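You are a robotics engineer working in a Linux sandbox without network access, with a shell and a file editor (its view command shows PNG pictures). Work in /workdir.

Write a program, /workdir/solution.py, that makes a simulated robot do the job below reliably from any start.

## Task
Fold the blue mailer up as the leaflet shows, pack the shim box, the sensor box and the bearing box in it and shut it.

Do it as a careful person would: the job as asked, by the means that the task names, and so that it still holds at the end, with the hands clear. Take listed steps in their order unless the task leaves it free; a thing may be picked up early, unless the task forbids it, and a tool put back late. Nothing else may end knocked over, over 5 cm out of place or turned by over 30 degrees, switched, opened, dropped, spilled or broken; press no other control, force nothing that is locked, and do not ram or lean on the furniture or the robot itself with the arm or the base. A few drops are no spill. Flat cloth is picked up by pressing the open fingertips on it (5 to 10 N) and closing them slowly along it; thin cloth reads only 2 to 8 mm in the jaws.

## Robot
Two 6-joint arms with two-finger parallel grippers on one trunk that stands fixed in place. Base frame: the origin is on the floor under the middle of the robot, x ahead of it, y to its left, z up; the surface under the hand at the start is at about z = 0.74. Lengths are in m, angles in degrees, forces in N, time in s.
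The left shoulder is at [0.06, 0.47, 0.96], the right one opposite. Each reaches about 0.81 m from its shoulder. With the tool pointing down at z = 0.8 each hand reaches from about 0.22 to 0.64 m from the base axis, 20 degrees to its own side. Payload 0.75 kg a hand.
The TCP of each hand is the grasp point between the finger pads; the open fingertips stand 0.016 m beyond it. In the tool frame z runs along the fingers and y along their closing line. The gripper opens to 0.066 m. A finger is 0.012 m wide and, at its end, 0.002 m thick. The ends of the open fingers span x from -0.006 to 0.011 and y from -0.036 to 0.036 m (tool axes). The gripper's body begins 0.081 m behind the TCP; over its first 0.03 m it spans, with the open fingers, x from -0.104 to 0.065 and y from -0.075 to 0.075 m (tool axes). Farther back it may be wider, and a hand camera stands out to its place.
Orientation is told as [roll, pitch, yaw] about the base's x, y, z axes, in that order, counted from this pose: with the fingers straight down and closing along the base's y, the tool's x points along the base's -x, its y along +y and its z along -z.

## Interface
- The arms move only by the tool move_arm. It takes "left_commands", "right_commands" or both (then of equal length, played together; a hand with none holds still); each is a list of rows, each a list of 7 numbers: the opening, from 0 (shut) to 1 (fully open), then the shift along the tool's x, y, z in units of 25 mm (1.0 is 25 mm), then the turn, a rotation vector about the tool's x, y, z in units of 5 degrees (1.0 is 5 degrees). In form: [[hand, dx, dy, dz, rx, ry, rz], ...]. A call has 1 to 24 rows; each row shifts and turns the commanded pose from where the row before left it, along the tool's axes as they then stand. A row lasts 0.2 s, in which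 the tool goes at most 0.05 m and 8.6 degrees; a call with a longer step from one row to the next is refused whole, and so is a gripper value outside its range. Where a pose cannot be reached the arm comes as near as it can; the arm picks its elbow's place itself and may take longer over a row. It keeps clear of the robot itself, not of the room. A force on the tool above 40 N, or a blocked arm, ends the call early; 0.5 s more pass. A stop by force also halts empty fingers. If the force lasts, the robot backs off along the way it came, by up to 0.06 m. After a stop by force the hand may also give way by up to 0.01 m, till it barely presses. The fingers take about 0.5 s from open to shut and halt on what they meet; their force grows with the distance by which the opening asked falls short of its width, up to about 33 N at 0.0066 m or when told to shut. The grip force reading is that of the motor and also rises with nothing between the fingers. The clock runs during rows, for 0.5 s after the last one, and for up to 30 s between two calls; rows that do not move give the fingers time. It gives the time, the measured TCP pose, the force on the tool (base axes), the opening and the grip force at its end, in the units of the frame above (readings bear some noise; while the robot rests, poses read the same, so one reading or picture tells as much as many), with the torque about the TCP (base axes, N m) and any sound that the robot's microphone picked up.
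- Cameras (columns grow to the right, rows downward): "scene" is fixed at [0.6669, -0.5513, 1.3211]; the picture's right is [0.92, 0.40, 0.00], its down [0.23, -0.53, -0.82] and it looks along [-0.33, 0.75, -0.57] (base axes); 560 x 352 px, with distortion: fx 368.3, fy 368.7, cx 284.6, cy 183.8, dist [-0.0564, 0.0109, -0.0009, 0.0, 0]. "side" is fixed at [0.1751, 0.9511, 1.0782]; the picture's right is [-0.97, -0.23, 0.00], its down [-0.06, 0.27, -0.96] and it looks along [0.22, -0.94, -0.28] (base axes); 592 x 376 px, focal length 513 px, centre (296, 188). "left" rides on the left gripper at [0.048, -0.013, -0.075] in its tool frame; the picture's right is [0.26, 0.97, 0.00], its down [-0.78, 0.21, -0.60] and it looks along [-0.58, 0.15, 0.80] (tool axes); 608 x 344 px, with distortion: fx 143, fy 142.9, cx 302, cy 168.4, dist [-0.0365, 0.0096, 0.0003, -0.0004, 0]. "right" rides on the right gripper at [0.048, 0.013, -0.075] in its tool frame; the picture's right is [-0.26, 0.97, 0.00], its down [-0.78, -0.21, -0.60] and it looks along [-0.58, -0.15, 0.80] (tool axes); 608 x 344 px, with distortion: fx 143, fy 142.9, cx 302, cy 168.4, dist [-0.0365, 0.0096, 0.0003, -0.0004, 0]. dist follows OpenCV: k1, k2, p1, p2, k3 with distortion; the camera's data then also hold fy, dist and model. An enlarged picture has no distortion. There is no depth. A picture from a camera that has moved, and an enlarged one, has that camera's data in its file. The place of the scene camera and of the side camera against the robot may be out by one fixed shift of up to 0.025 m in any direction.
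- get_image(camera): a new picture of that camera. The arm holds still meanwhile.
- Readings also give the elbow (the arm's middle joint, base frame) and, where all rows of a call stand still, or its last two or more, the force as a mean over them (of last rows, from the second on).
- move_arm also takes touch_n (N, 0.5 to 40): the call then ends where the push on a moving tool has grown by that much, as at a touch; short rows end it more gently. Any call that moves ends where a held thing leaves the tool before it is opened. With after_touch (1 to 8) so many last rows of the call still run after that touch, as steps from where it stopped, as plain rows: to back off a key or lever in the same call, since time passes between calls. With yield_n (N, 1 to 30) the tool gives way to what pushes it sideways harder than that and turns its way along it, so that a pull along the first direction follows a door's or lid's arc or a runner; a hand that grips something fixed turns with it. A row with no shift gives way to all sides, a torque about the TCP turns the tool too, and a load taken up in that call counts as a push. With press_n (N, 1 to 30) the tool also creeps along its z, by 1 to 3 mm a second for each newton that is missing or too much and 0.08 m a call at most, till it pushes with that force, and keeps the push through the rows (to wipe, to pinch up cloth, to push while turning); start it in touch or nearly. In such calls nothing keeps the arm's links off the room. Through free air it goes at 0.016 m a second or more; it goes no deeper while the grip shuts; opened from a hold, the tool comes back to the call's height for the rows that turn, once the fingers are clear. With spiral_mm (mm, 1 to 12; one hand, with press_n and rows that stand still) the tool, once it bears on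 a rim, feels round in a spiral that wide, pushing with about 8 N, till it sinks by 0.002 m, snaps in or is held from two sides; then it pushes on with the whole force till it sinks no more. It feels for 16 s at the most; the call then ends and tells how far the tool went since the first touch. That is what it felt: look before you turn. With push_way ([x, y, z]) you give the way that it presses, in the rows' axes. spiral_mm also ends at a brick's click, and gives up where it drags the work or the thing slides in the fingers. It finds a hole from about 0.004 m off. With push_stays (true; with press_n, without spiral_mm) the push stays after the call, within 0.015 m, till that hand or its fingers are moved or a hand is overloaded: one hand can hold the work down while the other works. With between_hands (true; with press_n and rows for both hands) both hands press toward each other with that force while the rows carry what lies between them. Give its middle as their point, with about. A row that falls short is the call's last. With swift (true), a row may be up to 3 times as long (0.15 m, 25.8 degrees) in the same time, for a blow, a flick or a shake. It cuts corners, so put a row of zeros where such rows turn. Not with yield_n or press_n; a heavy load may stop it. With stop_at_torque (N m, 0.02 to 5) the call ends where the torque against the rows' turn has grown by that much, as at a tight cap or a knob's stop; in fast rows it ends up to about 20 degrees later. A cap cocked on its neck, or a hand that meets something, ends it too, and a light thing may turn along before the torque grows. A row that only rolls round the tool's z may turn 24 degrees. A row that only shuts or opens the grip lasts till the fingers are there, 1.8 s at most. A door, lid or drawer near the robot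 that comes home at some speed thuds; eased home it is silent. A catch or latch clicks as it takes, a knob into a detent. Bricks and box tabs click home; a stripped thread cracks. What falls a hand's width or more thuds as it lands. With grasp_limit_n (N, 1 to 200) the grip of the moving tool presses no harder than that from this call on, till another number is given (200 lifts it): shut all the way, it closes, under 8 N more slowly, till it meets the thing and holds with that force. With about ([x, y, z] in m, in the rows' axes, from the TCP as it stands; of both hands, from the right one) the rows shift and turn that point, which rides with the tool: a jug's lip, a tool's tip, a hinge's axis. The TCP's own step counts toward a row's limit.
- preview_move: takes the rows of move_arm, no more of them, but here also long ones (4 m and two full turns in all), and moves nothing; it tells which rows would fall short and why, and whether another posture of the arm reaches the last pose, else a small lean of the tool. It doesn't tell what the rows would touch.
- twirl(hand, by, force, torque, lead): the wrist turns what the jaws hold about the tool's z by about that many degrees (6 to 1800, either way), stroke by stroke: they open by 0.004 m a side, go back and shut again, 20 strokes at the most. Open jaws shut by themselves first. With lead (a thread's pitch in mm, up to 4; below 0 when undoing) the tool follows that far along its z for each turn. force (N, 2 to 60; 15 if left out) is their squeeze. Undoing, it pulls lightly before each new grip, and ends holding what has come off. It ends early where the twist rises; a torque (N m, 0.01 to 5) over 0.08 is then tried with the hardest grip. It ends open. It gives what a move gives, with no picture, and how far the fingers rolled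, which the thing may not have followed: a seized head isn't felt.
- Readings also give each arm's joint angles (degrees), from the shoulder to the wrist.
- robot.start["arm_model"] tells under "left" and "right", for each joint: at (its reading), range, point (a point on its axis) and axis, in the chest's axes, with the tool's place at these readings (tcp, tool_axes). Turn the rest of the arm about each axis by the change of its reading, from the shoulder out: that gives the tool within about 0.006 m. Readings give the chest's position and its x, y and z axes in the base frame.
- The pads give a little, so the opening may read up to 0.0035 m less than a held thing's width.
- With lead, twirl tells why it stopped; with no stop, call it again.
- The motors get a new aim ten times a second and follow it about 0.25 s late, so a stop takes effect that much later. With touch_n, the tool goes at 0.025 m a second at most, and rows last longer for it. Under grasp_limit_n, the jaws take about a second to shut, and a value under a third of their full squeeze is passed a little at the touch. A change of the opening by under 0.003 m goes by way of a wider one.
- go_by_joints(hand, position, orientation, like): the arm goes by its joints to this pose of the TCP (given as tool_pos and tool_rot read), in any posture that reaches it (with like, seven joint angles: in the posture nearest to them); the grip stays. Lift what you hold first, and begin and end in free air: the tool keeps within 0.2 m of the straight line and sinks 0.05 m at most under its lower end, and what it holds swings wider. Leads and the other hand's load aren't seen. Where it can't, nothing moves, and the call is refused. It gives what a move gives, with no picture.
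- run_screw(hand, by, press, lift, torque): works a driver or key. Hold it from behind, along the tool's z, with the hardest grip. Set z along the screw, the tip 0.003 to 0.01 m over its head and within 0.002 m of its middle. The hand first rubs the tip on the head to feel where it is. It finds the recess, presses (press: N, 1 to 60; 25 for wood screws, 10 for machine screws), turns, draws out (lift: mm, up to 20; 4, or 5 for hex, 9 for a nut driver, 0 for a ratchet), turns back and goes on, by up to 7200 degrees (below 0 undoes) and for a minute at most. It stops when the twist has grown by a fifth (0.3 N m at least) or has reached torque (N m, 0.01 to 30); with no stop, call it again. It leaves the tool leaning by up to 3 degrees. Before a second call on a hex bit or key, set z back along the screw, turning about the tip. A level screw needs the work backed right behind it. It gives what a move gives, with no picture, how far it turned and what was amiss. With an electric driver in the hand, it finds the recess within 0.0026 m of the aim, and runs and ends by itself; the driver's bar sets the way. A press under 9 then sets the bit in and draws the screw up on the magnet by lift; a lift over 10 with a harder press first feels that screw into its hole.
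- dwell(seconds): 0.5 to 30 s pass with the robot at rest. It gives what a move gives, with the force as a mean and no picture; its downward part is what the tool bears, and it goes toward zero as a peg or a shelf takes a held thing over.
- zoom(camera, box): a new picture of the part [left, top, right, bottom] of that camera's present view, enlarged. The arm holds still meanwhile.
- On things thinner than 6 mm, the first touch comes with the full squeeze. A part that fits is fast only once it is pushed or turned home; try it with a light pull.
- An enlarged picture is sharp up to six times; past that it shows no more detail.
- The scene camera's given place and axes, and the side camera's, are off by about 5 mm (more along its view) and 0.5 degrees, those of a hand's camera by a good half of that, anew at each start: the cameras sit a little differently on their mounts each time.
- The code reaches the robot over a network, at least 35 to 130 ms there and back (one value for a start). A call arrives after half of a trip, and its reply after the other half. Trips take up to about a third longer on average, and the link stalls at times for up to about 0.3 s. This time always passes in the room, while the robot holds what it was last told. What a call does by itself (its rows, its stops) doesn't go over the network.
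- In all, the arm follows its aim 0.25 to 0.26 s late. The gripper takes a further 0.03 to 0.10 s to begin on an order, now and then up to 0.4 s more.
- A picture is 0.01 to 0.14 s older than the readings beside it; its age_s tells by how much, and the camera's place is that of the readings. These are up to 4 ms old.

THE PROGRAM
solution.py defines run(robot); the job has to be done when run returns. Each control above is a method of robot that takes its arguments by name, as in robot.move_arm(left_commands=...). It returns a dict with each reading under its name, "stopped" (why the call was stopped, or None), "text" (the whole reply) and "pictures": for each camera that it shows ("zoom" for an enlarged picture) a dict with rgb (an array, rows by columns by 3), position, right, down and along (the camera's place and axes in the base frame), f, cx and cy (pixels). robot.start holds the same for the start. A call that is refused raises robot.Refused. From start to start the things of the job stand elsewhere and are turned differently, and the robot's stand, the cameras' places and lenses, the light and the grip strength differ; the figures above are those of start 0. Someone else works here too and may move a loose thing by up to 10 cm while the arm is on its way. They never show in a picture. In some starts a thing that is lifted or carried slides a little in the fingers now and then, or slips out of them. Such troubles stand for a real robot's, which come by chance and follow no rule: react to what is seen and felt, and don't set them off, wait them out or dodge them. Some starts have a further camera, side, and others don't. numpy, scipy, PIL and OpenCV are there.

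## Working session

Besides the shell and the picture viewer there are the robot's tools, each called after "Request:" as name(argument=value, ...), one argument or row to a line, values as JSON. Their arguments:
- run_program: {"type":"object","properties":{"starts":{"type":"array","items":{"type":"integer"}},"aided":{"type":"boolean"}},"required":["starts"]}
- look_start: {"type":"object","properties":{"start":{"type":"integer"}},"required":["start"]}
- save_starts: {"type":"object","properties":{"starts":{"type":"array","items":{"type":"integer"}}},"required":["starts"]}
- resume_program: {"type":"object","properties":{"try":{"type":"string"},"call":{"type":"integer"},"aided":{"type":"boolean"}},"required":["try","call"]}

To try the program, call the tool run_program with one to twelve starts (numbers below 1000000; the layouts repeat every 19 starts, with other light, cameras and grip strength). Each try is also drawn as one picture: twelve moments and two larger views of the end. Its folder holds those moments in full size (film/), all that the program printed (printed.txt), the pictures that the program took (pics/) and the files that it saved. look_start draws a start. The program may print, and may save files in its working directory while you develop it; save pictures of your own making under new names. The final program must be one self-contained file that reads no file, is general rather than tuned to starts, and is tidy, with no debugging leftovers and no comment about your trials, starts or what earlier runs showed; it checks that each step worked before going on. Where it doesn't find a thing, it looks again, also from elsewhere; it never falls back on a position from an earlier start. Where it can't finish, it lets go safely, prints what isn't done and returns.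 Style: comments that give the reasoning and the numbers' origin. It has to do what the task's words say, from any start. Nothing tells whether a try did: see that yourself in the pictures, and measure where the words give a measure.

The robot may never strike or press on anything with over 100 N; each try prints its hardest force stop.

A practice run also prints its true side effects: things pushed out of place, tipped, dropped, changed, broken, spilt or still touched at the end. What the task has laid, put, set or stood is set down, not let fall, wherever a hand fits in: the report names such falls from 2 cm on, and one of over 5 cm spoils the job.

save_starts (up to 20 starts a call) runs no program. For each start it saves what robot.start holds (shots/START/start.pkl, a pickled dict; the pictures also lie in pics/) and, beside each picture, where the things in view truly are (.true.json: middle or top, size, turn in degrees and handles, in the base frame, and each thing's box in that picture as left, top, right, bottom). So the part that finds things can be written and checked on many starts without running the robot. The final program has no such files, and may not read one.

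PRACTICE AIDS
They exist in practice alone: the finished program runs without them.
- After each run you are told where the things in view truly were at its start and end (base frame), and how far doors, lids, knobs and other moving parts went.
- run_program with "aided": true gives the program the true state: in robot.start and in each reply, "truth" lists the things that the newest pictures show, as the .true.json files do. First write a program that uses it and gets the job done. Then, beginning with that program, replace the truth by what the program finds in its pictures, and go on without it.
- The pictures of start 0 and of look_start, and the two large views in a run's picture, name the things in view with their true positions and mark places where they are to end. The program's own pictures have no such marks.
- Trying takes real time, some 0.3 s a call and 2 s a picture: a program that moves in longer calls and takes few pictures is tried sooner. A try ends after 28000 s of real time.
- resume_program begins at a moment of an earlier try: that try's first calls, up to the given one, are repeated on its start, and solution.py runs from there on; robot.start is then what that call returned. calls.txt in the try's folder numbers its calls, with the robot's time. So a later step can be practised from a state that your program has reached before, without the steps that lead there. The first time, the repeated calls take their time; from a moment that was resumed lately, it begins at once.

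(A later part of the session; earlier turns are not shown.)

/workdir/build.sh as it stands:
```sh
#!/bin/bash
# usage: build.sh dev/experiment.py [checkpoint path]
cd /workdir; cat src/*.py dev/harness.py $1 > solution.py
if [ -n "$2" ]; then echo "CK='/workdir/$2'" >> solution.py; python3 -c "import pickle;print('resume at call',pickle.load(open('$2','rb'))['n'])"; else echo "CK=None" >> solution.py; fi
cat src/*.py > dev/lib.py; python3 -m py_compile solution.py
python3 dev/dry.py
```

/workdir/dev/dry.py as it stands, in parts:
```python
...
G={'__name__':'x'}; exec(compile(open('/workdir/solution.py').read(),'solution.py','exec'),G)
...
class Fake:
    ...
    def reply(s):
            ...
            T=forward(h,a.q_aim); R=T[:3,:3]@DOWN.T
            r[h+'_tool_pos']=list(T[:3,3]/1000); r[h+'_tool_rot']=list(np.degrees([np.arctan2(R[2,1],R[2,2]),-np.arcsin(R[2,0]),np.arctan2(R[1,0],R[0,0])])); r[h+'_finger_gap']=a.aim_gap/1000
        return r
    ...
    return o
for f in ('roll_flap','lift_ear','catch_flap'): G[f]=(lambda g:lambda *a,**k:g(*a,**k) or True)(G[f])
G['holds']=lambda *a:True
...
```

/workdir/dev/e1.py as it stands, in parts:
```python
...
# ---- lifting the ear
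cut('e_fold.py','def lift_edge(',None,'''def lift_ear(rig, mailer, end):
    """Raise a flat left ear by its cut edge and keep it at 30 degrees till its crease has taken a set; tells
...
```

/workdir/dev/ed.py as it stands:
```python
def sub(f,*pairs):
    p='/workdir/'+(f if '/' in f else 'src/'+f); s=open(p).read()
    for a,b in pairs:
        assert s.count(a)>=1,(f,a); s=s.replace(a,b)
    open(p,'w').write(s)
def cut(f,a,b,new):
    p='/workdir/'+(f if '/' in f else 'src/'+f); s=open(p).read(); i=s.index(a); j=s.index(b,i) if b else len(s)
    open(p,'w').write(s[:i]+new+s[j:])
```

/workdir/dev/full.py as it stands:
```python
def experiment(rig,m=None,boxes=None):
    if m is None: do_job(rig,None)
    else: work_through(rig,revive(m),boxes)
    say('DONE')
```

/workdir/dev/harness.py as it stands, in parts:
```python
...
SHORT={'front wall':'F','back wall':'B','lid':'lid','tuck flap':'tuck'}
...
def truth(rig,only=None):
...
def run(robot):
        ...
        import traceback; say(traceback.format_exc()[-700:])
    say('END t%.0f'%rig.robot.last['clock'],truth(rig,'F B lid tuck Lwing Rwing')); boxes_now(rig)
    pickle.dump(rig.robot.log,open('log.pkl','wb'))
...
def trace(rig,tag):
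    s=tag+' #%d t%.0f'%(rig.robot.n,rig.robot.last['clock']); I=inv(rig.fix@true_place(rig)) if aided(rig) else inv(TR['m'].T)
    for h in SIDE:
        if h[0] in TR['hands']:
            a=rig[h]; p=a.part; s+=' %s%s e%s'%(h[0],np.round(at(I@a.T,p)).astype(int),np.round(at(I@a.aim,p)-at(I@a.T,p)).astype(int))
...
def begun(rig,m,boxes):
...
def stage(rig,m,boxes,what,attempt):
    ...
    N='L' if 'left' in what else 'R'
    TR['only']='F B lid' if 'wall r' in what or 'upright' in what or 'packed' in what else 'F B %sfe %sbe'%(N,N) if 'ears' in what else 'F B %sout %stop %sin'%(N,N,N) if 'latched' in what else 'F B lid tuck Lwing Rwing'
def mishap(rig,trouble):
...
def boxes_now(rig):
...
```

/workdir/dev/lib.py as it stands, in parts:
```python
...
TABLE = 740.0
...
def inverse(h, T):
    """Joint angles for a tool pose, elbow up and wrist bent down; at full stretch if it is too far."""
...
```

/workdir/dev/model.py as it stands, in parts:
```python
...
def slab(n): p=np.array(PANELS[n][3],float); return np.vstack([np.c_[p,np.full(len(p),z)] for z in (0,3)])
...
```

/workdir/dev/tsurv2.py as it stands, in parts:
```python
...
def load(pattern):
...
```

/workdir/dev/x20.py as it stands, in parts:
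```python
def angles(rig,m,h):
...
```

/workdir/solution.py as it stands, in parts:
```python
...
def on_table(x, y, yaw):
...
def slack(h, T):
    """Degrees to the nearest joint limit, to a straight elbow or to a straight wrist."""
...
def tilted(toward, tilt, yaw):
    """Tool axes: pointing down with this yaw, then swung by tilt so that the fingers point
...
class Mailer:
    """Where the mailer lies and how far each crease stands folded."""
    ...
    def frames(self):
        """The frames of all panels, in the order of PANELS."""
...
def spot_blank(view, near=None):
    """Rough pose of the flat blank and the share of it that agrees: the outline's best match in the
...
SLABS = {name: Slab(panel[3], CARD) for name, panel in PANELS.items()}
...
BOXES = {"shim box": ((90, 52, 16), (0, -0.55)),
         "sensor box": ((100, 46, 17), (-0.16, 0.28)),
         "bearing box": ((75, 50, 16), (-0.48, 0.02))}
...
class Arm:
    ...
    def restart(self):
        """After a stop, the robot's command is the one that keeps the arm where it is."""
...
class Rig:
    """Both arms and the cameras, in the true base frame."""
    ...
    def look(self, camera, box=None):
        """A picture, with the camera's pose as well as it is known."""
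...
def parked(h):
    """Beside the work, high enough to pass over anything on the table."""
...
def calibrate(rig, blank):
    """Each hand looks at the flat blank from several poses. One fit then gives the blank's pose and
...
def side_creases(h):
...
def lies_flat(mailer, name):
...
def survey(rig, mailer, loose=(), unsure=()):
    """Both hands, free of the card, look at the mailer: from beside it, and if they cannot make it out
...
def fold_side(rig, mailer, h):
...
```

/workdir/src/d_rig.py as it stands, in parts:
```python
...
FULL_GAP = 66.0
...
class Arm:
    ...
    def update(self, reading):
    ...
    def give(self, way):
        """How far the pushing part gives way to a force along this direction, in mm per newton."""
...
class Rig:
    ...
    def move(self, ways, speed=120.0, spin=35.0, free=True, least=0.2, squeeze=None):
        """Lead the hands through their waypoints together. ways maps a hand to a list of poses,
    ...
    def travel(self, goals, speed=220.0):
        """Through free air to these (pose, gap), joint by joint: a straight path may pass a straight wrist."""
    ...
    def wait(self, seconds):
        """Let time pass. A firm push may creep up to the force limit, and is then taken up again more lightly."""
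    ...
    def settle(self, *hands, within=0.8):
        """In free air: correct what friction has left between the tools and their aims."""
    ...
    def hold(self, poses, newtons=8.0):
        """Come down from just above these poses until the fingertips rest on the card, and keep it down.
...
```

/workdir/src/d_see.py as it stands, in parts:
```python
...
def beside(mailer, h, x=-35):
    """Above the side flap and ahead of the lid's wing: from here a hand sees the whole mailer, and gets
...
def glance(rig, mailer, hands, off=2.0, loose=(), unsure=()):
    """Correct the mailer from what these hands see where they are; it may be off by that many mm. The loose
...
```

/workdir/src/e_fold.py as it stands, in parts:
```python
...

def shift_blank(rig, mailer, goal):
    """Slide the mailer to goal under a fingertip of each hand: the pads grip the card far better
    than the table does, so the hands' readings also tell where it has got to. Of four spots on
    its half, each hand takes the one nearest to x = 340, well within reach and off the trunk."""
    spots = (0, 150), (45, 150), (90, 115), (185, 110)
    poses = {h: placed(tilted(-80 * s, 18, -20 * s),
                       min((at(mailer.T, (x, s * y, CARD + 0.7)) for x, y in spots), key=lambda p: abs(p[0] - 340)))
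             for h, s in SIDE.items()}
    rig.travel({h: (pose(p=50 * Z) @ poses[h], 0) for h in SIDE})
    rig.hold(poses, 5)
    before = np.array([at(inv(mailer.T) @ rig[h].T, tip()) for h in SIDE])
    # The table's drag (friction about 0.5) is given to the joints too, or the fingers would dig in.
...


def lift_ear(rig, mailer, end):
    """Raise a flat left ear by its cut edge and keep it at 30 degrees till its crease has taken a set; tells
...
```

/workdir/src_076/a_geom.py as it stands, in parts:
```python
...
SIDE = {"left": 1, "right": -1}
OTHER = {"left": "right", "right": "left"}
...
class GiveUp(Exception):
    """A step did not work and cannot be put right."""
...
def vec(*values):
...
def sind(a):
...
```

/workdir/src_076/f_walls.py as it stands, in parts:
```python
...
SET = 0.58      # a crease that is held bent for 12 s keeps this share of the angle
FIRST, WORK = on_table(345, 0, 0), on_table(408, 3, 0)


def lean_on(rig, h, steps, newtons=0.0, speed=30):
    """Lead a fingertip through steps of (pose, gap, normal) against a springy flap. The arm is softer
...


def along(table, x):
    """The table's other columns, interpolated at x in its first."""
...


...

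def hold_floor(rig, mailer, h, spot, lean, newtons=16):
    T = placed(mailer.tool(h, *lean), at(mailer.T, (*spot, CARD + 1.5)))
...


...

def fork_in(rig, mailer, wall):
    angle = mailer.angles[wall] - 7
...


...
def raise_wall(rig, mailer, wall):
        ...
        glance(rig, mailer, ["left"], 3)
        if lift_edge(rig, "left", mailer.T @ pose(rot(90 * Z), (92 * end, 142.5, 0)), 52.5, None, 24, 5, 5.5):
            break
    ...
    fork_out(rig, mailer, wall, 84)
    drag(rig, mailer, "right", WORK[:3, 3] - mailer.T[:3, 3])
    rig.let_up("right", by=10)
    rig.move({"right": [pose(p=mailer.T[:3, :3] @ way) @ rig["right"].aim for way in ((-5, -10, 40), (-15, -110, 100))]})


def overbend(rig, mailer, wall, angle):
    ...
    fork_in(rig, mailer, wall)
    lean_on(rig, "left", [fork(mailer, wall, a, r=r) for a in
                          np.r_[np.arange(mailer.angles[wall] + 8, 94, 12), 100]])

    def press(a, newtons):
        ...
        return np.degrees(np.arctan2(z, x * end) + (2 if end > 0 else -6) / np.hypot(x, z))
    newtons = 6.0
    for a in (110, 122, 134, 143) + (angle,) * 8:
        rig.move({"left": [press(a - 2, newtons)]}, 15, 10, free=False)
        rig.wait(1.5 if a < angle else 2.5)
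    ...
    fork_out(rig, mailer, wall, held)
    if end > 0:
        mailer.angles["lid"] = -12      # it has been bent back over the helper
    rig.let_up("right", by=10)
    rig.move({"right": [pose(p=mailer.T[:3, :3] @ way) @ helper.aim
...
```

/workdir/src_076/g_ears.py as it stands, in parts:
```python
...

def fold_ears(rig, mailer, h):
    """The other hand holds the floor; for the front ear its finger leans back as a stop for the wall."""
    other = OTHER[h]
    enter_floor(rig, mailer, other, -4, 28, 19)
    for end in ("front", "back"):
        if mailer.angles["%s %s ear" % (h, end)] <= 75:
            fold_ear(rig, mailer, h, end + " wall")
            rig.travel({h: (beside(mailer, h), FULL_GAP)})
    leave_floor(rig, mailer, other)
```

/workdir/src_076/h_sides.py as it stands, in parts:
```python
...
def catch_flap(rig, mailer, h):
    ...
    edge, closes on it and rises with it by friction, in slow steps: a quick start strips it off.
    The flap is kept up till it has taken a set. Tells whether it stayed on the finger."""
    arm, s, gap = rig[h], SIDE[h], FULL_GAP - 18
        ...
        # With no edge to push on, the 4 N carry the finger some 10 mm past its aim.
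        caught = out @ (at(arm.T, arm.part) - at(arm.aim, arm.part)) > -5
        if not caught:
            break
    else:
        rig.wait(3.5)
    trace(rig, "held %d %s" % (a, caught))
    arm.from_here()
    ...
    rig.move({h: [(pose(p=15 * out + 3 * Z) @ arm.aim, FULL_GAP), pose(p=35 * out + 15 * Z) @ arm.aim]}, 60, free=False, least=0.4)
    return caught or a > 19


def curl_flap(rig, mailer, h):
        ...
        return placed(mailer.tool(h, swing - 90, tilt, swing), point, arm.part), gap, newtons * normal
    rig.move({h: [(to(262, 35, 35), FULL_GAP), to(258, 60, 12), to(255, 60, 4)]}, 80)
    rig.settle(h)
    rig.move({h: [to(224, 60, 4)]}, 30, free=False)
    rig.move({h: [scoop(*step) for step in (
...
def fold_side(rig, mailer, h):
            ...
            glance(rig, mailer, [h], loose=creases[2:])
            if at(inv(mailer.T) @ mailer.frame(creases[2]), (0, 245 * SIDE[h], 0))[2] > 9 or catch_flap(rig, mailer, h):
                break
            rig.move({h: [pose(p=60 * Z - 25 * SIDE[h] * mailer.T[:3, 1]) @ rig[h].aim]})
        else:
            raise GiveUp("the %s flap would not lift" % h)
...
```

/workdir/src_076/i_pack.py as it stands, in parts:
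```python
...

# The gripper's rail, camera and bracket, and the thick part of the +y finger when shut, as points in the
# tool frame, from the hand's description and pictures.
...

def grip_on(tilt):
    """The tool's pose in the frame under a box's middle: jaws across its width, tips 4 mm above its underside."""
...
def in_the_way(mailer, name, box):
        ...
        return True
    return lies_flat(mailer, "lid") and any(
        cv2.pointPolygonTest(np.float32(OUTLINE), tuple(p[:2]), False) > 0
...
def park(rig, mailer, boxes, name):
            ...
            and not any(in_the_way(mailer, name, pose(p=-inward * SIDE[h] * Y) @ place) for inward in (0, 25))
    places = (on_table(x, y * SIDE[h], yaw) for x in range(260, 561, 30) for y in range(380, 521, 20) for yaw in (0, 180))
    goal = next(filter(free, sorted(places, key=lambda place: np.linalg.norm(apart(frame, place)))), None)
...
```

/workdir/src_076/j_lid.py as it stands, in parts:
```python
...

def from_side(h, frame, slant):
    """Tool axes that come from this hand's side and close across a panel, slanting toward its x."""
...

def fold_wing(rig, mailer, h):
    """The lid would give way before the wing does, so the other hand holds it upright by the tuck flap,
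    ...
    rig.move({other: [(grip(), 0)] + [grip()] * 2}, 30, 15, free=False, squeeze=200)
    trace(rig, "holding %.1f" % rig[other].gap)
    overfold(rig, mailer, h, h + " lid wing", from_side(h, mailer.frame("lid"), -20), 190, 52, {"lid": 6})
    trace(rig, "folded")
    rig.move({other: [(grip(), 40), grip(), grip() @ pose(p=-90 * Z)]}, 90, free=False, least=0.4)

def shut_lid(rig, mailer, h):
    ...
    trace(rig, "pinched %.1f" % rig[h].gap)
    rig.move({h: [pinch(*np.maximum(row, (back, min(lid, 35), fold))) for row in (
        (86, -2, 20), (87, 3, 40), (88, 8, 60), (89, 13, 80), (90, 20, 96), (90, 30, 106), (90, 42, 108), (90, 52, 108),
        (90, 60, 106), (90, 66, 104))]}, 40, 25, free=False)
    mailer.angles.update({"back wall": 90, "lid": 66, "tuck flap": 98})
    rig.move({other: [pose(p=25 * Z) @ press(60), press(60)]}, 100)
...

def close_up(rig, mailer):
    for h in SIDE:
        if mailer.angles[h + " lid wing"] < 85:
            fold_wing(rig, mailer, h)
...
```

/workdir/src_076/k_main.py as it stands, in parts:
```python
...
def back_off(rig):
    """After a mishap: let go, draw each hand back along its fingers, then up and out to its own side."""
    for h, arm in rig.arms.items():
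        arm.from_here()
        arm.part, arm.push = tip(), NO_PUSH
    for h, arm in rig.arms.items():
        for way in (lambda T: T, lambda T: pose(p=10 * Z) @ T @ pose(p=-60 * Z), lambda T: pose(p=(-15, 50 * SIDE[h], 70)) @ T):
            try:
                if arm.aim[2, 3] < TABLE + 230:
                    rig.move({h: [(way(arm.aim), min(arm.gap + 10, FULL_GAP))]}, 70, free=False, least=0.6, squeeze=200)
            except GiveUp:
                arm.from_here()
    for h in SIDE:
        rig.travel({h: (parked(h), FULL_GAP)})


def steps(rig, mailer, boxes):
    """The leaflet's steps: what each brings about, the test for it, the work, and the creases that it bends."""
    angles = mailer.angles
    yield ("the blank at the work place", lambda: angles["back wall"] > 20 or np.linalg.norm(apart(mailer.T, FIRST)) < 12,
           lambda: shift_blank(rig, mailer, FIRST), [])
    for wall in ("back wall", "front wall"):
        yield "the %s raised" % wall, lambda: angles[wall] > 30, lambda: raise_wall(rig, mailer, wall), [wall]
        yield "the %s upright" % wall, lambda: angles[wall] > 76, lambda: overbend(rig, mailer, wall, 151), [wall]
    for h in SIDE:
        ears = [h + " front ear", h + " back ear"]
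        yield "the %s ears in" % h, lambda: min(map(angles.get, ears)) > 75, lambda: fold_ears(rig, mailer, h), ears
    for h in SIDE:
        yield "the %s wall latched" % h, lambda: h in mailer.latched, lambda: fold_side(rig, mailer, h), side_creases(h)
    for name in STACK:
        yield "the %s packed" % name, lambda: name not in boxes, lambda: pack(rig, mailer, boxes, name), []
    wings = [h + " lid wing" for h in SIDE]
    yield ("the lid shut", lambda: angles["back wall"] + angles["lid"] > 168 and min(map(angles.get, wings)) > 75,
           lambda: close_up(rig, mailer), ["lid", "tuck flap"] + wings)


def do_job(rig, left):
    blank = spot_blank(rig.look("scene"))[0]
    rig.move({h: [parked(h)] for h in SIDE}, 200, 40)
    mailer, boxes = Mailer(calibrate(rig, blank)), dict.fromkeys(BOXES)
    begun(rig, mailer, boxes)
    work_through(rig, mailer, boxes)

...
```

```bash
cd /workdir/dev; cat > e2.py <<'EOF'
from ed import *
cut('f_walls.py','def lean_on(','def along(','''def lean_on(rig, h, steps, newtons=0.0, load=0.0):
    """Lead a fingertip through steps of (pose, gap, normal) against a springy flap, bearing down with load.
    The arm is softer than the crease, so the push along the normal is raised by what the last step fell short."""
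    arm = rig[h]
    for T, gap, normal in steps:
        arm.part = tip(1, gap)
        rig.move({h: [(T, gap, newtons * normal - load * Z)]}, 30, 20, free=False)
        short = normal @ (at(arm.aim, arm.part) - at(arm.T, arm.part))
        newtons = float(np.clip(newtons + 0.7 * short / arm.give(normal), 0, 12))
    return newtons


def from_side(h, frame, slant):
    """Tool axes that come from this hand's side and close across a panel, slanting toward its x."""
    z, y = frame[:3, :3] @ vec(sind(slant), -SIDE[h] * cosd(slant), 0), SIDE[h] * frame[:3, 2]
    return np.array([np.cross(y, z), y, z]).T


''')
cut('f_walls.py','def hold_floor(','def fork_in(','''def fork_shut(mailer, wall, angle, r):
    """The fork shut on the wall's end and turned 20 degrees outward, which bends the ear out: left as it
    was lifted, the ear would run into the side flap as the wall passes upright."""
    end, ear = np.sign(PANELS[wall][1][0]), "left %s ear" % wall.split()[0]
    frame = mailer.frame(wall, {wall: angle})
    R = from_side("left", mailer.frame(ear, {wall: angle, ear: -20}), {1: -19, -1: 28}[end]) @ rot(180 * Z)
    return placed(R, at(frame, (end * (56.5 + r), 85, 0.5))), 0, frame[:3, 2]


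def hold_floor(rig, mailer, h, spot, lean, newtons):
    T = placed(mailer.tool(h, *lean), at(mailer.T, (*spot, CARD + 1.5)))
    rig.travel({h: (pose(p=40 * Z) @ T, 0)})
    rig.hold({h: T}, newtons)


def fork_under(rig, mailer, wall, spot, lean):
    """Slide a finger under the raised left ear and on under the flat wall."""
    arm, end = rig["left"], np.sign(PANELS[wall][1][0])
    arm.part = tip(1, FULL_GAP)

    def to(y, tilt, z):
        return placed(mailer.tool("left", -90, tilt, 0), at(mailer.T, (104 * end, y, z)), arm.part)
    rig.move({"left": [to(155, 30, 25), to(152, 58, 10), to(150, 58, 5)]}, 80)
    rig.settle("left")
    hold_floor(rig, mailer, "right", spot, lean, 14)
    # The fingertip rises as soon as it is under the ear: pushed along the table, it would dig in.
    rig.move({"left": [to(139, 58, 5.2), fork(mailer, wall, 0, 122, 6.5, 52)[0]]}, 30, free=False)
    if np.linalg.norm(apart(arm.T, arm.aim)[:3]) > 12:
        raise GiveUp("the finger did not get under the ear")
    rig.move({"left": [(fork(mailer, wall, 0, 88, 7, 52)[0], FULL_GAP, -1.5 * mailer.T[:3, 1])]}, 30, free=False)


''')
sub('f_walls.py',('lift_edge(rig, "left", mailer.T @ pose(rot(90 * Z), (92 * end, 142.5, 0)), 52.5, None, 24, 5, 5.5)','lift_ear(rig, mailer, end)'),
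('''    drag(rig, mailer, "right", WORK[:3, 3] - mailer.T[:3, 3])
''','''    rig.travel({"left": (beside(mailer, "left"), FULL_GAP)})
    # With the wall still flat, the lid would slide into whatever stands behind the work place.
    if glance(rig, mailer, ["left"], 6, unsure=[wall]) and mailer.angles[wall] > 30:
        drag(rig, mailer, "right", WORK[:3, 3] - mailer.T[:3, 3])
'''),
('''    lean_on(rig, "left", [fork(mailer, wall, a, r=r) for a in
                          np.r_[np.arange(mailer.angles[wall] + 8, 94, 12), 100]])
''','''    first = max(mailer.angles[wall] + 4, 68)
    newtons = lean_on(rig, "left", [fork(mailer, wall, a, r=r) for a in (mailer.angles[wall] + 4, first)])
    # Shut on the wall, the hand also presses the mailer's left side down, or it would turn about the helper.
    T, _, way = fork_shut(mailer, wall, first, r)
    rig.move({"left": [(T, 0, newtons * way), T]}, 40, 25, free=False, least=0.4, squeeze=200)
    trace(rig, "shut %.1f" % arm.gap)
    newtons = lean_on(rig, "left", [fork_shut(mailer, wall, a, r) for a in np.linspace(first, 106, 5)], newtons, 10)
    rig.wait(3)
    trace(rig, "over F%.1f" % newtons)
'''),
('''    newtons = 6.0
    for a in (110, 122, 134, 143) + (angle,) * 8:
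''','''    newtons = 7.0
    rig.move({"left": [press(106, newtons)]}, 40, 25, free=False)
    for a in (113, 123, 134, 143) + (angle,) * 8:
'''),
('5, 28))','5, 24))'),
('''    if end > 0:
        mailer.angles["lid"] = -12      # it has been bent back over the helper
''','''    # The side flaps have bent the ears outward, and the helper has bent the lid back.
    mailer.angles.update({"%s %s ear" % (h, wall.split()[0]): -15 for h in SIDE})
    if end > 0:
        mailer.angles["lid"] = -12
'''))
cut('j_lid.py','def from_side(','def fold_wing','')
# ---- ears
cut('g_ears.py','def fold_ears(',None,'''def fold_ears(rig, mailer, h):
    """The other hand holds the floor; for the front ear its finger leans back as a stop for the wall. Each ear
    is looked at from a place that does not see it edge-on when it stands out."""
    other = OTHER[h]
    enter_floor(rig, mailer, other, -4, 28, 19)
    for end, x in (("front", 20), ("back", -35)):
        ear = "%s %s ear" % (h, end)
        for tries in range(4):
            rig.travel({h: (beside(mailer, h, x), FULL_GAP)})
            glance(rig, mailer, [h], unsure=[ear])
            if mailer.angles[ear] > 75 or tries == 3:
                break
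            fold_ear(rig, mailer, h, end + " wall")
    leave_floor(rig, mailer, other)
''')
# ---- sides
sub('h_sides.py',('to(258, 60, 12), to(255, 60, 4)]}','to(258, 60, 13), to(255, 60, 6.5)]}'),('to(224, 60, 4)','to(224, 60, 7)'),
('''    The flap is kept up till it has taken a set. Tells whether it stayed on the finger."""''','''    The flap is kept up till it has taken a set."""'''),
('''        caught = out @ (at(arm.T, arm.part) - at(arm.aim, arm.part)) > -5
        if not caught:
            break''','''        if out @ (at(arm.T, arm.part) - at(arm.aim, arm.part)) < -5:
            break'''),
('''"held %d %s" % (a, caught)''','''"held %d" % a'''),
('''    return caught or a > 19
''','''    rig.move({h: [pose(p=45 * Z - 25 * out) @ arm.aim]})
'''),
('''            if at(inv(mailer.T) @ mailer.frame(creases[2]), (0, 245 * SIDE[h], 0))[2] > 9 or catch_flap(rig, mailer, h):
                break
            rig.move({h: [pose(p=60 * Z - 25 * SIDE[h] * mailer.T[:3, 1]) @ rig[h].aim]})
''','''            trace(rig, "end %.0f" % at(inv(mailer.T) @ mailer.frame(creases[2]), (0, 245 * SIDE[h], 0))[2])
            if at(inv(mailer.T) @ mailer.frame(creases[2]), (0, 245 * SIDE[h], 0))[2] > 10:
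                break
            catch_flap(rig, mailer, h)
'''))
# ---- lid
sub('j_lid.py',('''    trace(rig, "holding %.1f" % rig[other].gap)
''','''    trace(rig, "holding %.1f" % rig[other].gap)
    if rig[other].gap < 1:
        raise GiveUp("the tuck flap is not in the jaws")
'''),
('''    rig.move({h: [pinch(*np.maximum(row, (back, min(lid, 35), fold))) for row in (
        (86, -2, 20), (87, 3, 40), (88, 8, 60), (89, 13, 80), (90, 20, 96), (90, 30, 106), (90, 42, 108), (90, 52, 108),
        (90, 60, 106), (90, 66, 104))]}, 40, 25, free=False)
''','''    if rig[h].gap < 1:
        raise GiveUp("the tuck flap is not in the jaws")
    rig.move({h: [pinch(*np.maximum(row, (min(back, 86), min(lid, 35), fold))) for row in (
        (86, -2, 20), (86, 3, 40), (86, 8, 60), (86, 14, 80), (86, 24, 98), (86, 35, 110))]}, 40, 25, free=False)
    for more in (0, 6, 12):
        rig.move({h: [pinch(*row) for row in (
            (86, 46, 116 + more), (86, 56, 116 + more), (87, 63, 112 + more), (90, 66, 104))]}, 40, 25, free=False)
        trace(rig, "entered")
        # If the flap's end has landed on the front wall, the hand is held back.
        if np.linalg.norm(apart(rig[h].T, rig[h].aim)[:3]) < 11:
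            break
        rig.move({h: [pinch(86, 40, 112)]}, 40, 25, free=False)
    else:
        raise GiveUp("the tuck flap will not go in")
'''))
EOF
python3 e2.py; cd ..; grep -n "pinched\|taken over\|holding" runs/076_start2[0-3]/out.txt | cut -c1-200; grep -n "seen" runs/076_start20/out.txt | tail -22 | cut -c1-150
```

```text
runs/076_start20/out.txt:109:  holding 1.9 #508 t880 l[-37 201 152] e[1 -1 -2] r[73 -38 205] e[-4 3 1] M(424,-4,2 y0 t1) B=85 lid=0 tuck=2 Lwing=1 Rwing=1
runs/076_start20/out.txt:113:  holding 1.9 #520 t916 l[72 43 205] e[-1 -1 1] r[71 -118 242] e[0 2 2] M(420,-7,1 y2 t0) B=85 lid=1 tuck=1 Lwing=102 Rwing=1
runs/076_start20/out.txt:118:  pinched 1.9 #539 t961 l[86 71 206] e[-1 0 -1] r[-23 -165 163] e[-1 0 0] M(420,-2,0 y2 t0) lid=-5 tuck=1 Lwing=102 Rwing=102
runs/076_start20/out.txt:119:  taken over #543 t974 l[-50 70 96] e[0 0 1] r[-27 -14 117] e[-2 -2 -4] M(422,-1,0 y1 t0) F=84 lid=65 tuck=102 Lwing=102 Rwing=102
runs/076_start22/out.txt:114:  holding 2.0 #519 t963 l[-36 202 149] e[1 -1 1] r[70 -39 205] e[-3 3 1] M(419,-3,1 y0 t0) B=85 lid=1 tuck=2 Lwing=1 Rwing=1
runs/076_start22/out.txt:118:  holding 2.0 #531 t1000 l[74 41 209] e[-1 0 -2] r[76 -118 244] e[-1 1 0] M(412,-4,0 y1 t0) B=86 lid=-1 tuck=3 Lwing=102 Rwing=1
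runs/076_start22/out.txt:124:  pinched 2.0 #550 t1048 l[83 71 205] e[1 0 1] r[-23 -164 162] e[0 -1 0] M(414,-2,0 y0 t0) lid=-5 tuck=-1 Lwing=102 Rwing=103
runs/076_start22/out.txt:125:  taken over #554 t1062 l[-44 70 116] e[-7 0 -20] r[-13 -16 126] e[-17 1 -13] M(416,-2,2 y-1 t1) F=83 lid=57 tuck=98 Lwing=102 Rwing=103
runs/076_start22/out.txt:134:  pinched 2.0 #572 t1099 l[-59 72 143] e[0 -1 1] r[-24 -163 161] e[1 -2 1] M(411,-6,0 y-9 t0) F=83 lid=60 tuck=-4 Lwing=102 Rwing=102
runs/076_start22/out.txt:135:  taken over #576 t1111 l[-50 72 92] e[0 -2 3] r[-29 -15 113] e[-1 -1 0] M(413,-5,1 y-8 t0) F=83 lid=68 tuck=100 Lwing=102 Rwing=102
runs/076_start23/out.txt:118:  holding 0.0 #554 t983 l[-38 200 151] e[1 -1 -1] r[67 -41 211] e[-2 3 -5] M(427,7,1 y-8 t0) B=85 lid=10 tuck=2 Lwing=0 Rwing=1
runs/076_start23/out.txt:122:  holding 0.0 #566 t1019 l[119 45 203] e[-1 0 3] r[89 -110 249] e[2 -1 -5] M(380,-15,0 y3 t0) B=85 lid=2 tuck=1 Lwing=1 Rwing=1
5:  seen #55 stray 0.03 met 633 moved [-9 -6  5] err [-0.2 -0.7 -0. ] 
7:  seen #60 stray 0.01 met 171 moved [-1  0  0] err [-0.7 -0.7  0.1] 
10:  seen #94 stray 0.02 met 521 moved [ 1 -3  2] err [ 0.  -0.2 -0. ] Lbe11:-11
25:  seen #141 stray 0.03 met 420 moved [-2  1  3] err [-0.5 -0.1  0. ] Lbe-13:+7 Rbe-21:+19
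27:  seen #146 stray 0.03 met 261 moved [ 0 -1  0] err [-0.8 -1.4 -0. ] Rbe-21:+19
30:  seen #179 stray 0.03 met 440 moved [ 7 -5 -2] err [ 0.1 -0.2 -0.1] Lfe10:-4 Rbe-21:+14
48:  seen #242 stray 0.03 met 359 moved [ 9  3 -5] err [-0.   0.1 -0. ] Lfe-13:+18 Rbe-21:+5
58:  seen #285 stray 0.03 met 461 moved [ 1 -2 -1] err [0.1 0.4 0. ] 
64:  seen #316 stray 0.03 met 455 moved [0 1 0] err [-0.   0.2 -0. ] Rfe101:+10 Rbe102:-7
66:  seen #325 stray 0.03 met 223 moved [0 1 0] err [-0.4 -0.  -0. ] Rfe101:+10 Rbe102:-7
69:  seen #353 stray 0.06 met 215 moved [0 0 0] err [-0.7  0.5  0.1] Ltop8:-5 Rfe101:+10 Rbe102:-5
75:  seen #370 stray 0.03 met 490 moved [ 1 -1  0] err [-0.4  0.5  0.2] Ltop80:-10 Lin99:+4 Rfe101:+10 Rbe102:-6
77:  seen #379 stray 0.02 met 207 moved [ 1 -1  0] err [ 0.3  0.5 -0. ] Ltop80:-10 Lin99:+4
80:  seen #406 stray 0.05 met 255 moved [1 0 0] err [ 0.7 -1.1  0. ] Ltop80:-10 Lin99:+4 Rtop10:-8 Rin11:+7
86:  seen #423 stray 0.04 met 520 moved [-1  2  0] err [-0.1  0.5  0.2] Ltop80:-10 Lin99:+4 Rout90:+5 Rtop80:-13 Rin99:+5
91:  seen #445 stray 0.07 met 528 moved [ 1 -1  0] err [-0.4  0.7  0.2] Ltop80:-10 Lin99:+4 Rout90:+5 Rtop80:-13 Rin99:+5
97:  seen #460 stray 0.07 met 534 moved [0 0 0] err [-0.   0.4  0.2] Ltop80:-10 Lin99:+4 Rout90:+5 Rtop80:-13 Rin99:+5
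102:  seen #483 stray 0.06 met 522 moved [-2  1  1] err [-0.5  0.4  0.3] Ltop80:-10 Lin99:+4 Rout90:+5 Rtop80:-13 Rin99:+5
107:  seen #504 stray 0.04 met 503 moved [0 0 0] err [-0.3  0.4  0.4] Ltop80:-10 Lin99:+4 Rout90:+5 Rtop80:-13 Rin99:+5
117:  seen #532 stray 0.10 met 596 moved [-7  1  0] err [-0.5  0.4  0.2] Lwing102:-9 Ltop80:-10 Lin99:+4 Rwing102:-14 Rout90:+5 Rtop80:-13 Rin99:+5
125:  seen #552 stray 0.08 met 570 moved [-4  4 -2] err [0.2 0.1 0.5] Lwing101:-12 Ltop80:-9 Lin99:+4 Rwing102:-15 Rout90:+4 Rtop80:-13 Rin99:+5
```

```bash
cd /workdir/dev; cat > e3.py <<'EOF'
from ed import *
import re
# ---- move the room model in front of the folding code
s=open('/workdir/src/i_pack.py').read(); i=s.index("# The gripper's rail, camera"); j=s.index('def grip_on(')
open('/workdir/src/i_pack.py','w').write(s[:i].rstrip('\n')+'\n\n\n'+s[j:])
open('/workdir/src/d_room.py','w').write('''

# ---------------------------------------------------------------- room for a hand

def filled(*blocks):
    return np.vstack([np.stack(np.meshgrid(*(np.linspace(a, b, 2 + (b - a) // 14) for a, b in block)), -1).reshape(-1, 3)
                      for block in blocks])


# The gripper's rail, camera, bracket and wrist, and the thick part of the +y finger when shut, as points
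# in the tool frame, from the hand's description and pictures.
BODY = filled(((-33, 22), (-80, 80), (-110, -78)), ((22, 66), (-24, 24), (-98, -68)),
              ((-104, -30), (-23, 23), (-112, -81)), ((-35, 35), (-35, 35), (-230, -112)))
KNUCKLE = filled(((-33, 25), (25, 25), (-46, -46)), ((-25, 17), (32, 32), (-78, -78)), ((-17, 16), (14, 14), (-15, -15)))
# The plate that the arms stand on, and the back of the table with the leaflet and the spare cartons.
KEEP_OUT = [(np.eye(4), vec(-200, -620, 783), vec(172, 620, 835)), (np.eye(4), vec(655, -700, 0), vec(999, 700, 1010))]


def clearance(mailer, T, gap):
    """Distance from the gripper to the room's blocks and to the rectangles round the mailer's panels."""
    hand = np.vstack([BODY, KNUCKLE + gap / 2 * Y, (KNUCKLE + gap / 2 * Y) * (1, -1, 1)])
    blocks = KEEP_OUT + [(frame, slab.hull.min(0), slab.hull.max(0)) for frame, slab in zip(mailer.frames(), SLABS.values())]
    return min(np.linalg.norm(points - np.clip(points, low, high), axis=1).min()
               for frame, low, high in blocks for points in [at(inv(frame) @ T, hand)])


def ease(mailer, h, T, gap=FULL_GAP):
    """How much room a hand has at T and above it, in its joints and round its body; under 6 it is not to be tried."""
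    return min(min(slack(h, U), clearance(mailer, U, gap), 20) for U in (pose(p=z * Z) @ T for z in (0, 30, 60, 100)))
''')
sub('i_pack.py',('range(260, 561, 30)','range(260, 501, 30)'),('return lies_flat(mailer, "lid") and any(','return mailer.angles["back wall"] < 30 and any('))
s=open('/workdir/src/f_walls.py').read(); i=s.index('def from_side('); j=s.index('def along(')
fs=s[i:j]; open('/workdir/src/f_walls.py','w').write((s[:i]+s[j:]).replace('FIRST, WORK = on_table(345, 0, 0), on_table(408, 3, 0)\n',''))
cut('e_fold.py','def shift_blank(','    rig.travel({h: (pose(p=50 * Z) @ poses[h], 0)','''# Where the mailer is worked on: flat, it just fits between the trunk and the things at the back of the
# table; with its back wall up, it lies where the hands reach all round it.
FIRST, WORK = on_table(345, 0, 0), on_table(408, 3, 0)


'''+fs+'''def shift_blank(rig, mailer, goal):
    """Slide the mailer to goal under a fingertip of each hand: the pads grip the card far better
    than the table does, so the hands' readings also tell where it has got to. On the flat blank each
    hand takes the spot nearest to x = 340, well within reach and off the trunk; later it takes the side flap."""
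    if mailer.angles["back wall"] < 30:
        poses = {h: placed(tilted(-80 * s, 18, -20 * s), min(
            (at(mailer.T, (x, s * y, CARD + 0.7)) for x, y in ((0, 150), (45, 150), (90, 115), (185, 110))),
            key=lambda p: abs(p[0] - 340))) for h, s in SIDE.items()}
    else:
        poses = {h: placed(mailer.tool(h, -75, 25, -130), at(mailer.T, (-5, s * 155, CARD + 0.7))) for h, s in SIDE.items()}
''')
sub('e_fold.py',('''def lift_ear(''','''def carry(rig, mailer, goal):
    """Slide the mailer to goal by its upright front wall, which one hand takes by the top 14 mm."""
    frame, shift = mailer.frame("front wall"), goal @ inv(mailer.T)
    grips = [(h, placed(from_side(h, frame, slant) @ rot(roll * Z), at(frame, (-115.5, 24 * s, CARD / 2))))
             for h, s in SIDE.items() for slant in (90, 75, 60) for roll in (0, 180)]
    room, h, T = max(((min(ease(mailer, h, T, 26), slack(h, shift @ T)), h, T) for h, T in grips), key=lambda way: way[0])
    if room > 6:
        rig.travel({h: (pose(p=55 * Z) @ T, 26)})
        rig.move({h: [T]}, 80)
        rig.move({h: [(T, 0)] * 3}, free=False, squeeze=200)
        rig.move({h: [shift @ T]}, 40, 15, free=False)
        mailer.T = goal
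        rig.move({h: [(shift @ T, 26), shift @ T, pose(p=55 * Z) @ shift @ T]}, 80, free=False, least=0.4)


def bring(rig, mailer):
    """Slide the mailer to the work place unless it lies there. The folding pushes it away from the robot,
    and beyond these bounds the wrists run out of reach."""
    for _ in range(2):
        flat = mailer.angles["back wall"] < 30
        goal = FIRST if flat else WORK
        x, y, _, _, _, yaw = apart(goal, mailer.T)
        if np.linalg.norm((x, y, yaw)) < 12 or not flat and -16 < x < 25 and abs(y) < 25 and abs(yaw) < 8:
            return
        (carry if mailer.angles["front wall"] > 70 else shift_blank)(rig, mailer, goal)
        trace(rig, "brought")
        survey(rig, mailer)


def lift_ear('''))
sub('e_fold.py',('np.linalg.norm((x, y, yaw)) < 12 or','np.linalg.norm((x, y, 2 * yaw)) < 14 or'))
cut('j_lid.py','\n\ndef close_up(',None,'')
cut('k_main.py','    for h in SIDE:\n        rig.travel({h: (parked(h)',None,'''    for h, arm in rig.arms.items():
        rig.travel({h: (parked(h), FULL_GAP)})
        # Far off its aim in free air, the arm has another command than the one that is kept here.
        if np.linalg.norm(apart(arm.T, arm.aim)[:3]) > 7:
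            arm.restart()


def clear_table(rig, mailer, boxes):
    spot_boxes(rig, boxes)
    for name in boxes:
        if boxes[name] is None:
            find_box(rig, mailer, boxes, name)
    for name in sorted(boxes, key=lambda name: -abs(boxes[name][1, 3])):
        if in_the_way(mailer, name, boxes[name]):
            park(rig, mailer, boxes, name)


def steps(rig, mailer, boxes):
    """The leaflet's steps: what each brings about, the test for it, the work, and the creases that it bends."""
    angles = mailer.angles
    for wall in ("back wall", "front wall"):
        yield "the %s raised" % wall, lambda: angles[wall] > 30, lambda: raise_wall(rig, mailer, wall), [wall]
        yield "the %s upright" % wall, lambda: angles[wall] > 76, lambda: overbend(rig, mailer, wall, 151), [wall]
    for h in SIDE:
        ears = [h + " front ear", h + " back ear"]
        yield "the %s ears in" % h, lambda: min(map(angles.get, ears)) > 75, lambda: fold_ears(rig, mailer, h), ears
    for h in SIDE:
        yield "the %s wall latched" % h, lambda: h in mailer.latched, lambda: fold_side(rig, mailer, h), side_creases(h)
    for name in STACK:
        yield "the %s packed" % name, lambda: name not in boxes, lambda: pack(rig, mailer, boxes, name), []
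    wings = [h + " lid wing" for h in SIDE]
    for h, wing in zip(SIDE, wings):
        yield "the %s folded" % wing, lambda: angles[wing] > 70, lambda: fold_wing(rig, mailer, h), ["lid", wing]
    yield ("the lid shut", lambda: angles["back wall"] + angles["lid"] > 168 and min(map(angles.get, wings)) > 70,
           lambda: shut_lid(rig, mailer, "left"), ["lid", "tuck flap"])


def work_through(rig, mailer, boxes):
    """Each step is tried till the pictures show it done, four times at the most."""
    for what, done, work, creases in steps(rig, mailer, boxes):
        for attempt in range(5):
            if done():
                break
            if attempt == 4:
                raise GiveUp("could not get " + what)
            stage(rig, mailer, boxes, what, attempt)
            try:
                if len(mailer.latched) < 2:
                    clear_table(rig, mailer, boxes)
                bring(rig, mailer)
                work()
            except GiveUp as trouble:
                print("On the way to %s: %s" % (what, trouble))
                mishap(rig, trouble)
                back_off(rig)
            survey(rig, mailer, unsure=creases)
        print("Done:", what)


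def do_job(rig):
    blank = spot_blank(rig.look("scene"))[0]
    rig.move({h: [parked(h)] for h in SIDE}, 200, 40)
    mailer, boxes = Mailer(calibrate(rig, blank)), dict.fromkeys(BOXES)
    begun(rig, mailer, boxes)
    work_through(rig, mailer, boxes)


def run(robot):
    rig = Rig(robot)
    try:
        do_job(rig)
    except (GiveUp, robot.Refused) as trouble:
        print("The mailer is not packed and shut: %s. Only the steps named above are done." % trouble)
    try:
        back_off(rig)
    except (GiveUp, robot.Refused) as trouble:
        print("The hands could not be drawn back:", trouble)
''')
sub('dev/full.py',('do_job(rig,None)','do_job(rig)'))
sub('dev/harness.py',("'F B lid' if 'wall r' in what or 'upright' in what or 'packed' in what","'B lid Lbe' if 'back wall' in what else 'F Lfe' if 'front wall' in what else 'F B lid' if 'packed' in what"),
 ("truth(rig,'F B lid tuck Lwing Rwing')); boxes_now(rig)","truth(rig,'F B lid tuck Lwing Rwing'),'| all:',{SHORT[k]:round(t['now']) for k in SHORT for t in [rig.robot.things.get('blue mailer '+k)] if t}); boxes_now(rig)"))
sub('dev/dry.py',("for f in ('roll_flap','lift_ear','catch_flap')","_cf=G['catch_flap']; G['catch_flap']=lambda rig,m,h:(_cf(rig,m,h),m.angles.update({h+' inner wall':13}))\nfor f in ('roll_flap','lift_ear')"),
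 ("r[h+'_finger_gap']=a.aim_gap/1000","r[h+'_finger_gap']=max(a.aim_gap,2)/1000"))
EOF
python3 e3.py; cd ..; cat > final.sh <<'EOF'
#!/bin/bash
# writes the final solution.py: src without the development hooks
cd /workdir; cat src/*.py | grep -vE '^\s+(trace|note|note_box|begun|stage|mishap)\(rig' | python3 -c "
import sys,re; s=sys.stdin.read(); s=re.sub(r'\n{4,}','\n\n\n',s); s=re.sub(r'\n+(# -{20,})',r'\n\n\n\1',s); sys.stdout.write(s)" > solution.py; python3 -m py_compile solution.py; wc solution.py
EOF
chmod +x final.sh; ls src; ./build.sh dev/full.py
```

```text
a_geom.py
b_camera.py
c_blank.py
c_shape.py
d_rig.py
d_room.py
d_see.py
e_fold.py
f_walls.py
g_ears.py
h_sides.py
i_pack.py
j_lid.py
k_main.py
Done: the back wall raised
On the way to the back wall upright: the left hand cannot reach [496. 101. 805.]
On the way to the back wall upright: the left hand cannot reach [496. 101. 805.]
On the way to the back wall upright: the left hand cannot reach [496. 101. 805.]
MISHAP #64 the left hand cannot reach [496. 101. 805.] in <lambda>:54 overbend:1187 spy:30
MISHAP #84 the left hand cannot reach [496. 101. 805.] in <lambda>:54 overbend:1187 spy:30
MISHAP #104 the left hand cannot reach [496. 101. 805.] in <lambda>:54 overbend:1187 spy:30
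dry: 192 s shift_blank:971 l tip+1/Lbe -3,tip+1/Lwing -3,tip+1/lid -3; shift_blank:971 r tip-1/Rout -3,tip+1/Rout -3; fork_out:1129 l f+1/Lbe 3; back_off:1694 r rail/plate 5; overbend:1187 l slack 4
```

```bash
cd /workdir/dev; cat > t2.py <<'EOF'
from lib import *
np.set_printoptions(precision=0,suppress=True)
for X0,yaw in ((408,0),(430,7),(430,-7)):
  m=Mailer(on_table(X0,3,yaw))
  for wall in ('back wall','front wall'):
    for a in (68,87,106):
        print(X0,yaw,wall,a,inverse('left',fork(m,wall,a,r=62)[0]),inverse('left',fork_shut(m,wall,a,62)[0]))
EOF
python3 t2.py
```

```text
408 0 back wall 68 [  23.   52.   88.   91.   70. -111.] [  20.   71.   52.   78.   89. -102.]
408 0 back wall 87 [  24.   47.   97.   95.   65. -134.] [  22.   59.   71.   76.   78. -125.]
408 0 back wall 106 [  26.   44.  103.   95.   61. -146.] [  24.   50.   86.   80.   67. -148.]
408 0 front wall 68 [ 35.  34. 124. 123.  51.  -6.] [ 50.  37. 136. 168.  65. -20.]
408 0 front wall 87 [ 33.  35. 118. 111.  48.  20.] [ 43.  31. 131. 149.  48.   7.]
408 0 front wall 106 [ 31.  36. 114. 105.  46.  34.] [ 37.  32. 123. 120.  41.  44.]
430 7 back wall 68 [  22.   50.   92.   97.   66. -114.] [  19.   67.   61.   82.   83. -106.]
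430 7 back wall 87 [  25.   46.  101.  102.   62. -137.] [  21.   56.   77.   81.   73. -128.]
430 7 back wall 106 [  27.   43.  106.  103.   57. -149.] [  23.   48.   91.   85.   62. -151.]
430 7 front wall 68 [ 38.  34. 124. 134.  49. -10.] [  55.   38.  133. -180.   62.  -22.]
430 7 front wall 87 [ 35.  34. 119. 122.  45.  16.] [ 47.  32. 130. 161.  46.   3.]
430 7 front wall 106 [ 33.  36. 115. 115.  43.  31.] [ 39.  32. 123. 132.  38.  40.]
430 -7 back wall 68 [  21.   60.   69.   82.   76. -100.] [ 20.  90.  11.  77. 100. -82.]
430 -7 back wall 87 [  22.   54.   81.   84.   71. -124.] [  21.   72.   43.   71.   88. -112.]
430 -7 back wall 106 [  24.   50.   88.   84.   67. -137.] [  23.   59.   67.   71.   75. -139.]
430 -7 front wall 68 [ 29.  37. 114. 105.  54.   4.] [ 39.  38. 131. 148.  62. -16.]
430 -7 front wall 87 [ 28.  39. 107.  95.  53.  30.] [ 35.  34. 124. 128.  48.  16.]
430 -7 front wall 106 [ 27.  41. 102.  89.  51.  44.] [ 31.  36. 113. 101.  45.  55.]
```

```bash
cd /workdir/dev; cat > t2.py <<'EOF'
from lib import *
np.set_printoptions(precision=0,suppress=True)
def fs(mailer,wall,angle,r,out,slant):
    end, ear = np.sign(PANELS[wall][1][0]), "left %s ear" % wall.split()[0]
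    frame = mailer.frame(wall, {wall: angle})
    R = from_side("left", mailer.frame(ear, {wall: angle, ear: -out}), -end*slant) @ rot(180 * Z)
    return placed(R, at(frame, (end * (56.5 + r), 85, 0.5)))
for wall in ('back wall','front wall'):
  for first in (70,80):
    for out in (15,20):
      row=[]
      for slant in (10,19,28,36,45):
        sl=[];cl=[]
        for X0,yaw in ((395,8),(395,-8),(430,8),(430,-8)):
          m=Mailer(on_table(X0,3,yaw))
          if wall[0]=='f': m.angles['back wall']=85
          for a in (first,106):
            m.angles[wall]=a; T=fs(m,wall,a,62,out,slant); sl.append(slack('left',T)); m.angles["left %s ear" % wall.split()[0]]=-out
            hand=at(T,BODY); cl.append(min(clearance(m,T,0) if 0 else 99,hand[:,2].min()-TABLE,*[np.linalg.norm(p-np.clip(p,s.hull.min(0),s.hull.max(0)),axis=1).min() for f,s in zip(m.frames(),SLABS.values()) for p in [at(inv(f),hand)]]))
        row.append('%d: %.0f/%.0f'%(slant,min(sl),min(cl)))
      print(wall,first,out,*row,sep='  ')
EOF
python3 t2.py
```

```text
back wall  70  15  10: -19/-1  19: -19/7  28: -16/2  36: -14/0  45: -11/0
back wall  70  20  10: -22/-4  19: -19/8  28: -17/1  36: -14/1  45: -12/0
back wall  80  15  10: -7/8  19: -4/7  28: -1/2  36: 1/0  45: 2/0
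back wall  80  20  10: -21/6  19: -14/8  28: -10/1  36: -9/1  45: -10/0
front wall  70  15  10: 7/-42  19: 2/-25  28: -4/-6  36: -4/11  45: 4/25
front wall  70  20  10: -1/-45  19: -3/-28  28: -4/-10  36: 2/7  45: 13/28
front wall  80  15  10: 11/-34  19: 8/-16  28: 6/4  36: 3/23  45: -1/25
front wall  80  20  10: 2/-36  19: -1/-18  28: -4/2  36: -3/21  45: -5/33
```

```bash
cd /workdir/dev; cat > e4.py <<'EOF'
from ed import *
sub('f_walls.py',('''    """The fork shut on the wall's end and turned 20 degrees outward, which bends the ear out: left as it
    was lifted, the ear would run into the side flap as the wall passes upright."""''','''    """The fork shut on the wall's end and its ear, and turned 8 degrees outward: left as it was lifted,
    the ear would jam on the side flap till the wall is 27 degrees past upright (friction 0.5)."""'''),
('ear: -20}), {1: -19, -1: 28}[end])','ear: -8}), {1: -17, -1: 33}[end])'),('+ 4, 68)','+ 4, 78)'),
('for a in (mailer.angles[wall] + 4, first)])','for a in np.linspace(mailer.angles[wall] + 4, first, 3)])'),
('np.linspace(first, 106, 5)], newtons, 10)\n    rig.wait(3)','np.linspace(first, 120, 6)], newtons, 9)\n    rig.wait(1.5)'),
('''    newtons = 7.0
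    rig.move({"left": [press(106, newtons)]}, 40, 25, free=False)
    for a in (113, 123, 134, 143) + (angle,) * 8:''','''    newtons = 10.0
    rig.move({"left": [press(119, newtons)]}, 40, 25, free=False)
    for a in (126, 135, 143) + (angle,) * 8:'''))
EOF
python3 e4.py; cd ..; grep -h " F[0-9.]* felt" runs/076_start20/out.txt | cut -c1-150 | sed -n '1,6p;13,18p'; ./build.sh dev/full.py
```

```text
  F6.0 felt 107 #110 t162 l[41 81 61] e[0 -1 -1] r[-38 -14 3] e[3 2 0] M(406,0,1 y6 t0) F=0 B=106 lid=0
  F10.4 felt 132 #113 t166 l[20 81 47] e[10 -1 9] r[-38 -14 3] e[4 1 0] M(405,1,0 y7 t0) F=0 B=133 lid=-5
  F6.6 felt 133 #115 t170 l[19 81 47] e[-1 -1 1] r[-38 -14 3] e[4 1 1] M(405,1,0 y7 t0) F=0 B=134 lid=-5
  F9.9 felt 136 #117 t174 l[17 81 46] e[-5 -1 -4] r[-38 -14 3] e[4 1 1] M(405,1,0 y7 t0) F=0 B=136 lid=-9
  F16.8 felt 141 #119 t178 l[13 81 41] e[-6 0 -6] r[-38 -14 3] e[4 1 1] M(405,1,0 y7 t0) F=0 B=141 lid=-20
  F22.6 felt 145 #121 t181 l[10 81 38] e[-3 -1 -3] r[-38 -14 3] e[4 1 0] M(405,2,0 y7 t0) F=0 B=146 lid=-27
  F6.0 felt 102 #211 t326 l[-43 80 59] e[-1 0 2] r[29 -83 6] e[2 6 3] M(419,-3,1 y4 t0) F=104 B=82
  F13.1 felt 119 #213 t329 l[-35 86 44] e[-1 -7 12] r[29 -83 6] e[2 7 3] M(421,-3,2 y3 t1) F=121 B=82
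  F17.5 felt 133 #215 t333 l[-34 87 29] e[7 -8 19] r[29 -83 6] e[2 7 3] M(422,-2,0 y2 t0) F=134 B=82
  F20.4 felt 140 #217 t336 l[-32 85 26] e[10 -7 16] r[29 -83 6] e[2 7 3] M(423,-2,0 y2 t0) F=140 B=82
  F24.9 felt 145 #219 t341 l[-29 85 23] e[12 -6 12] r[29 -83 6] e[2 7 3] M(423,-3,0 y1 t0) F=147 B=82
  F28.0 felt 146 #221 t344 l[-29 85 22] e[12 -6 13] r[29 -83 6] e[2 8 3] M(423,-3,0 y1 t0) F=148 B=82
Done: the back wall raised
On the way to the back wall upright: the left hand cannot reach [435. 102. 805.]
On the way to the back wall upright: the left hand cannot reach [435. 102. 805.]
On the way to the back wall upright: the left hand cannot reach [435. 102. 805.]
MISHAP #71 the left hand cannot reach [435. 102. 805.] in <lambda>:54 overbend:1189 lean_on:1051 spy:30
MISHAP #98 the left hand cannot reach [435. 102. 805.] in <lambda>:54 overbend:1189 lean_on:1051 spy:30
MISHAP #125 the left hand cannot reach [435. 102. 805.] in <lambda>:54 overbend:1189 lean_on:1051 spy:30
dry: 220 s shift_blank:971 l tip+1/Lbe -3,tip+1/Lwing -3,tip+1/lid -3; shift_blank:971 r tip-1/Rout -3,tip+1/Rout -3; fork_out:1129 l f+1/Lbe 3; back_off:1694 r rail/plate 5; lean_on:1051 l slack 3
```

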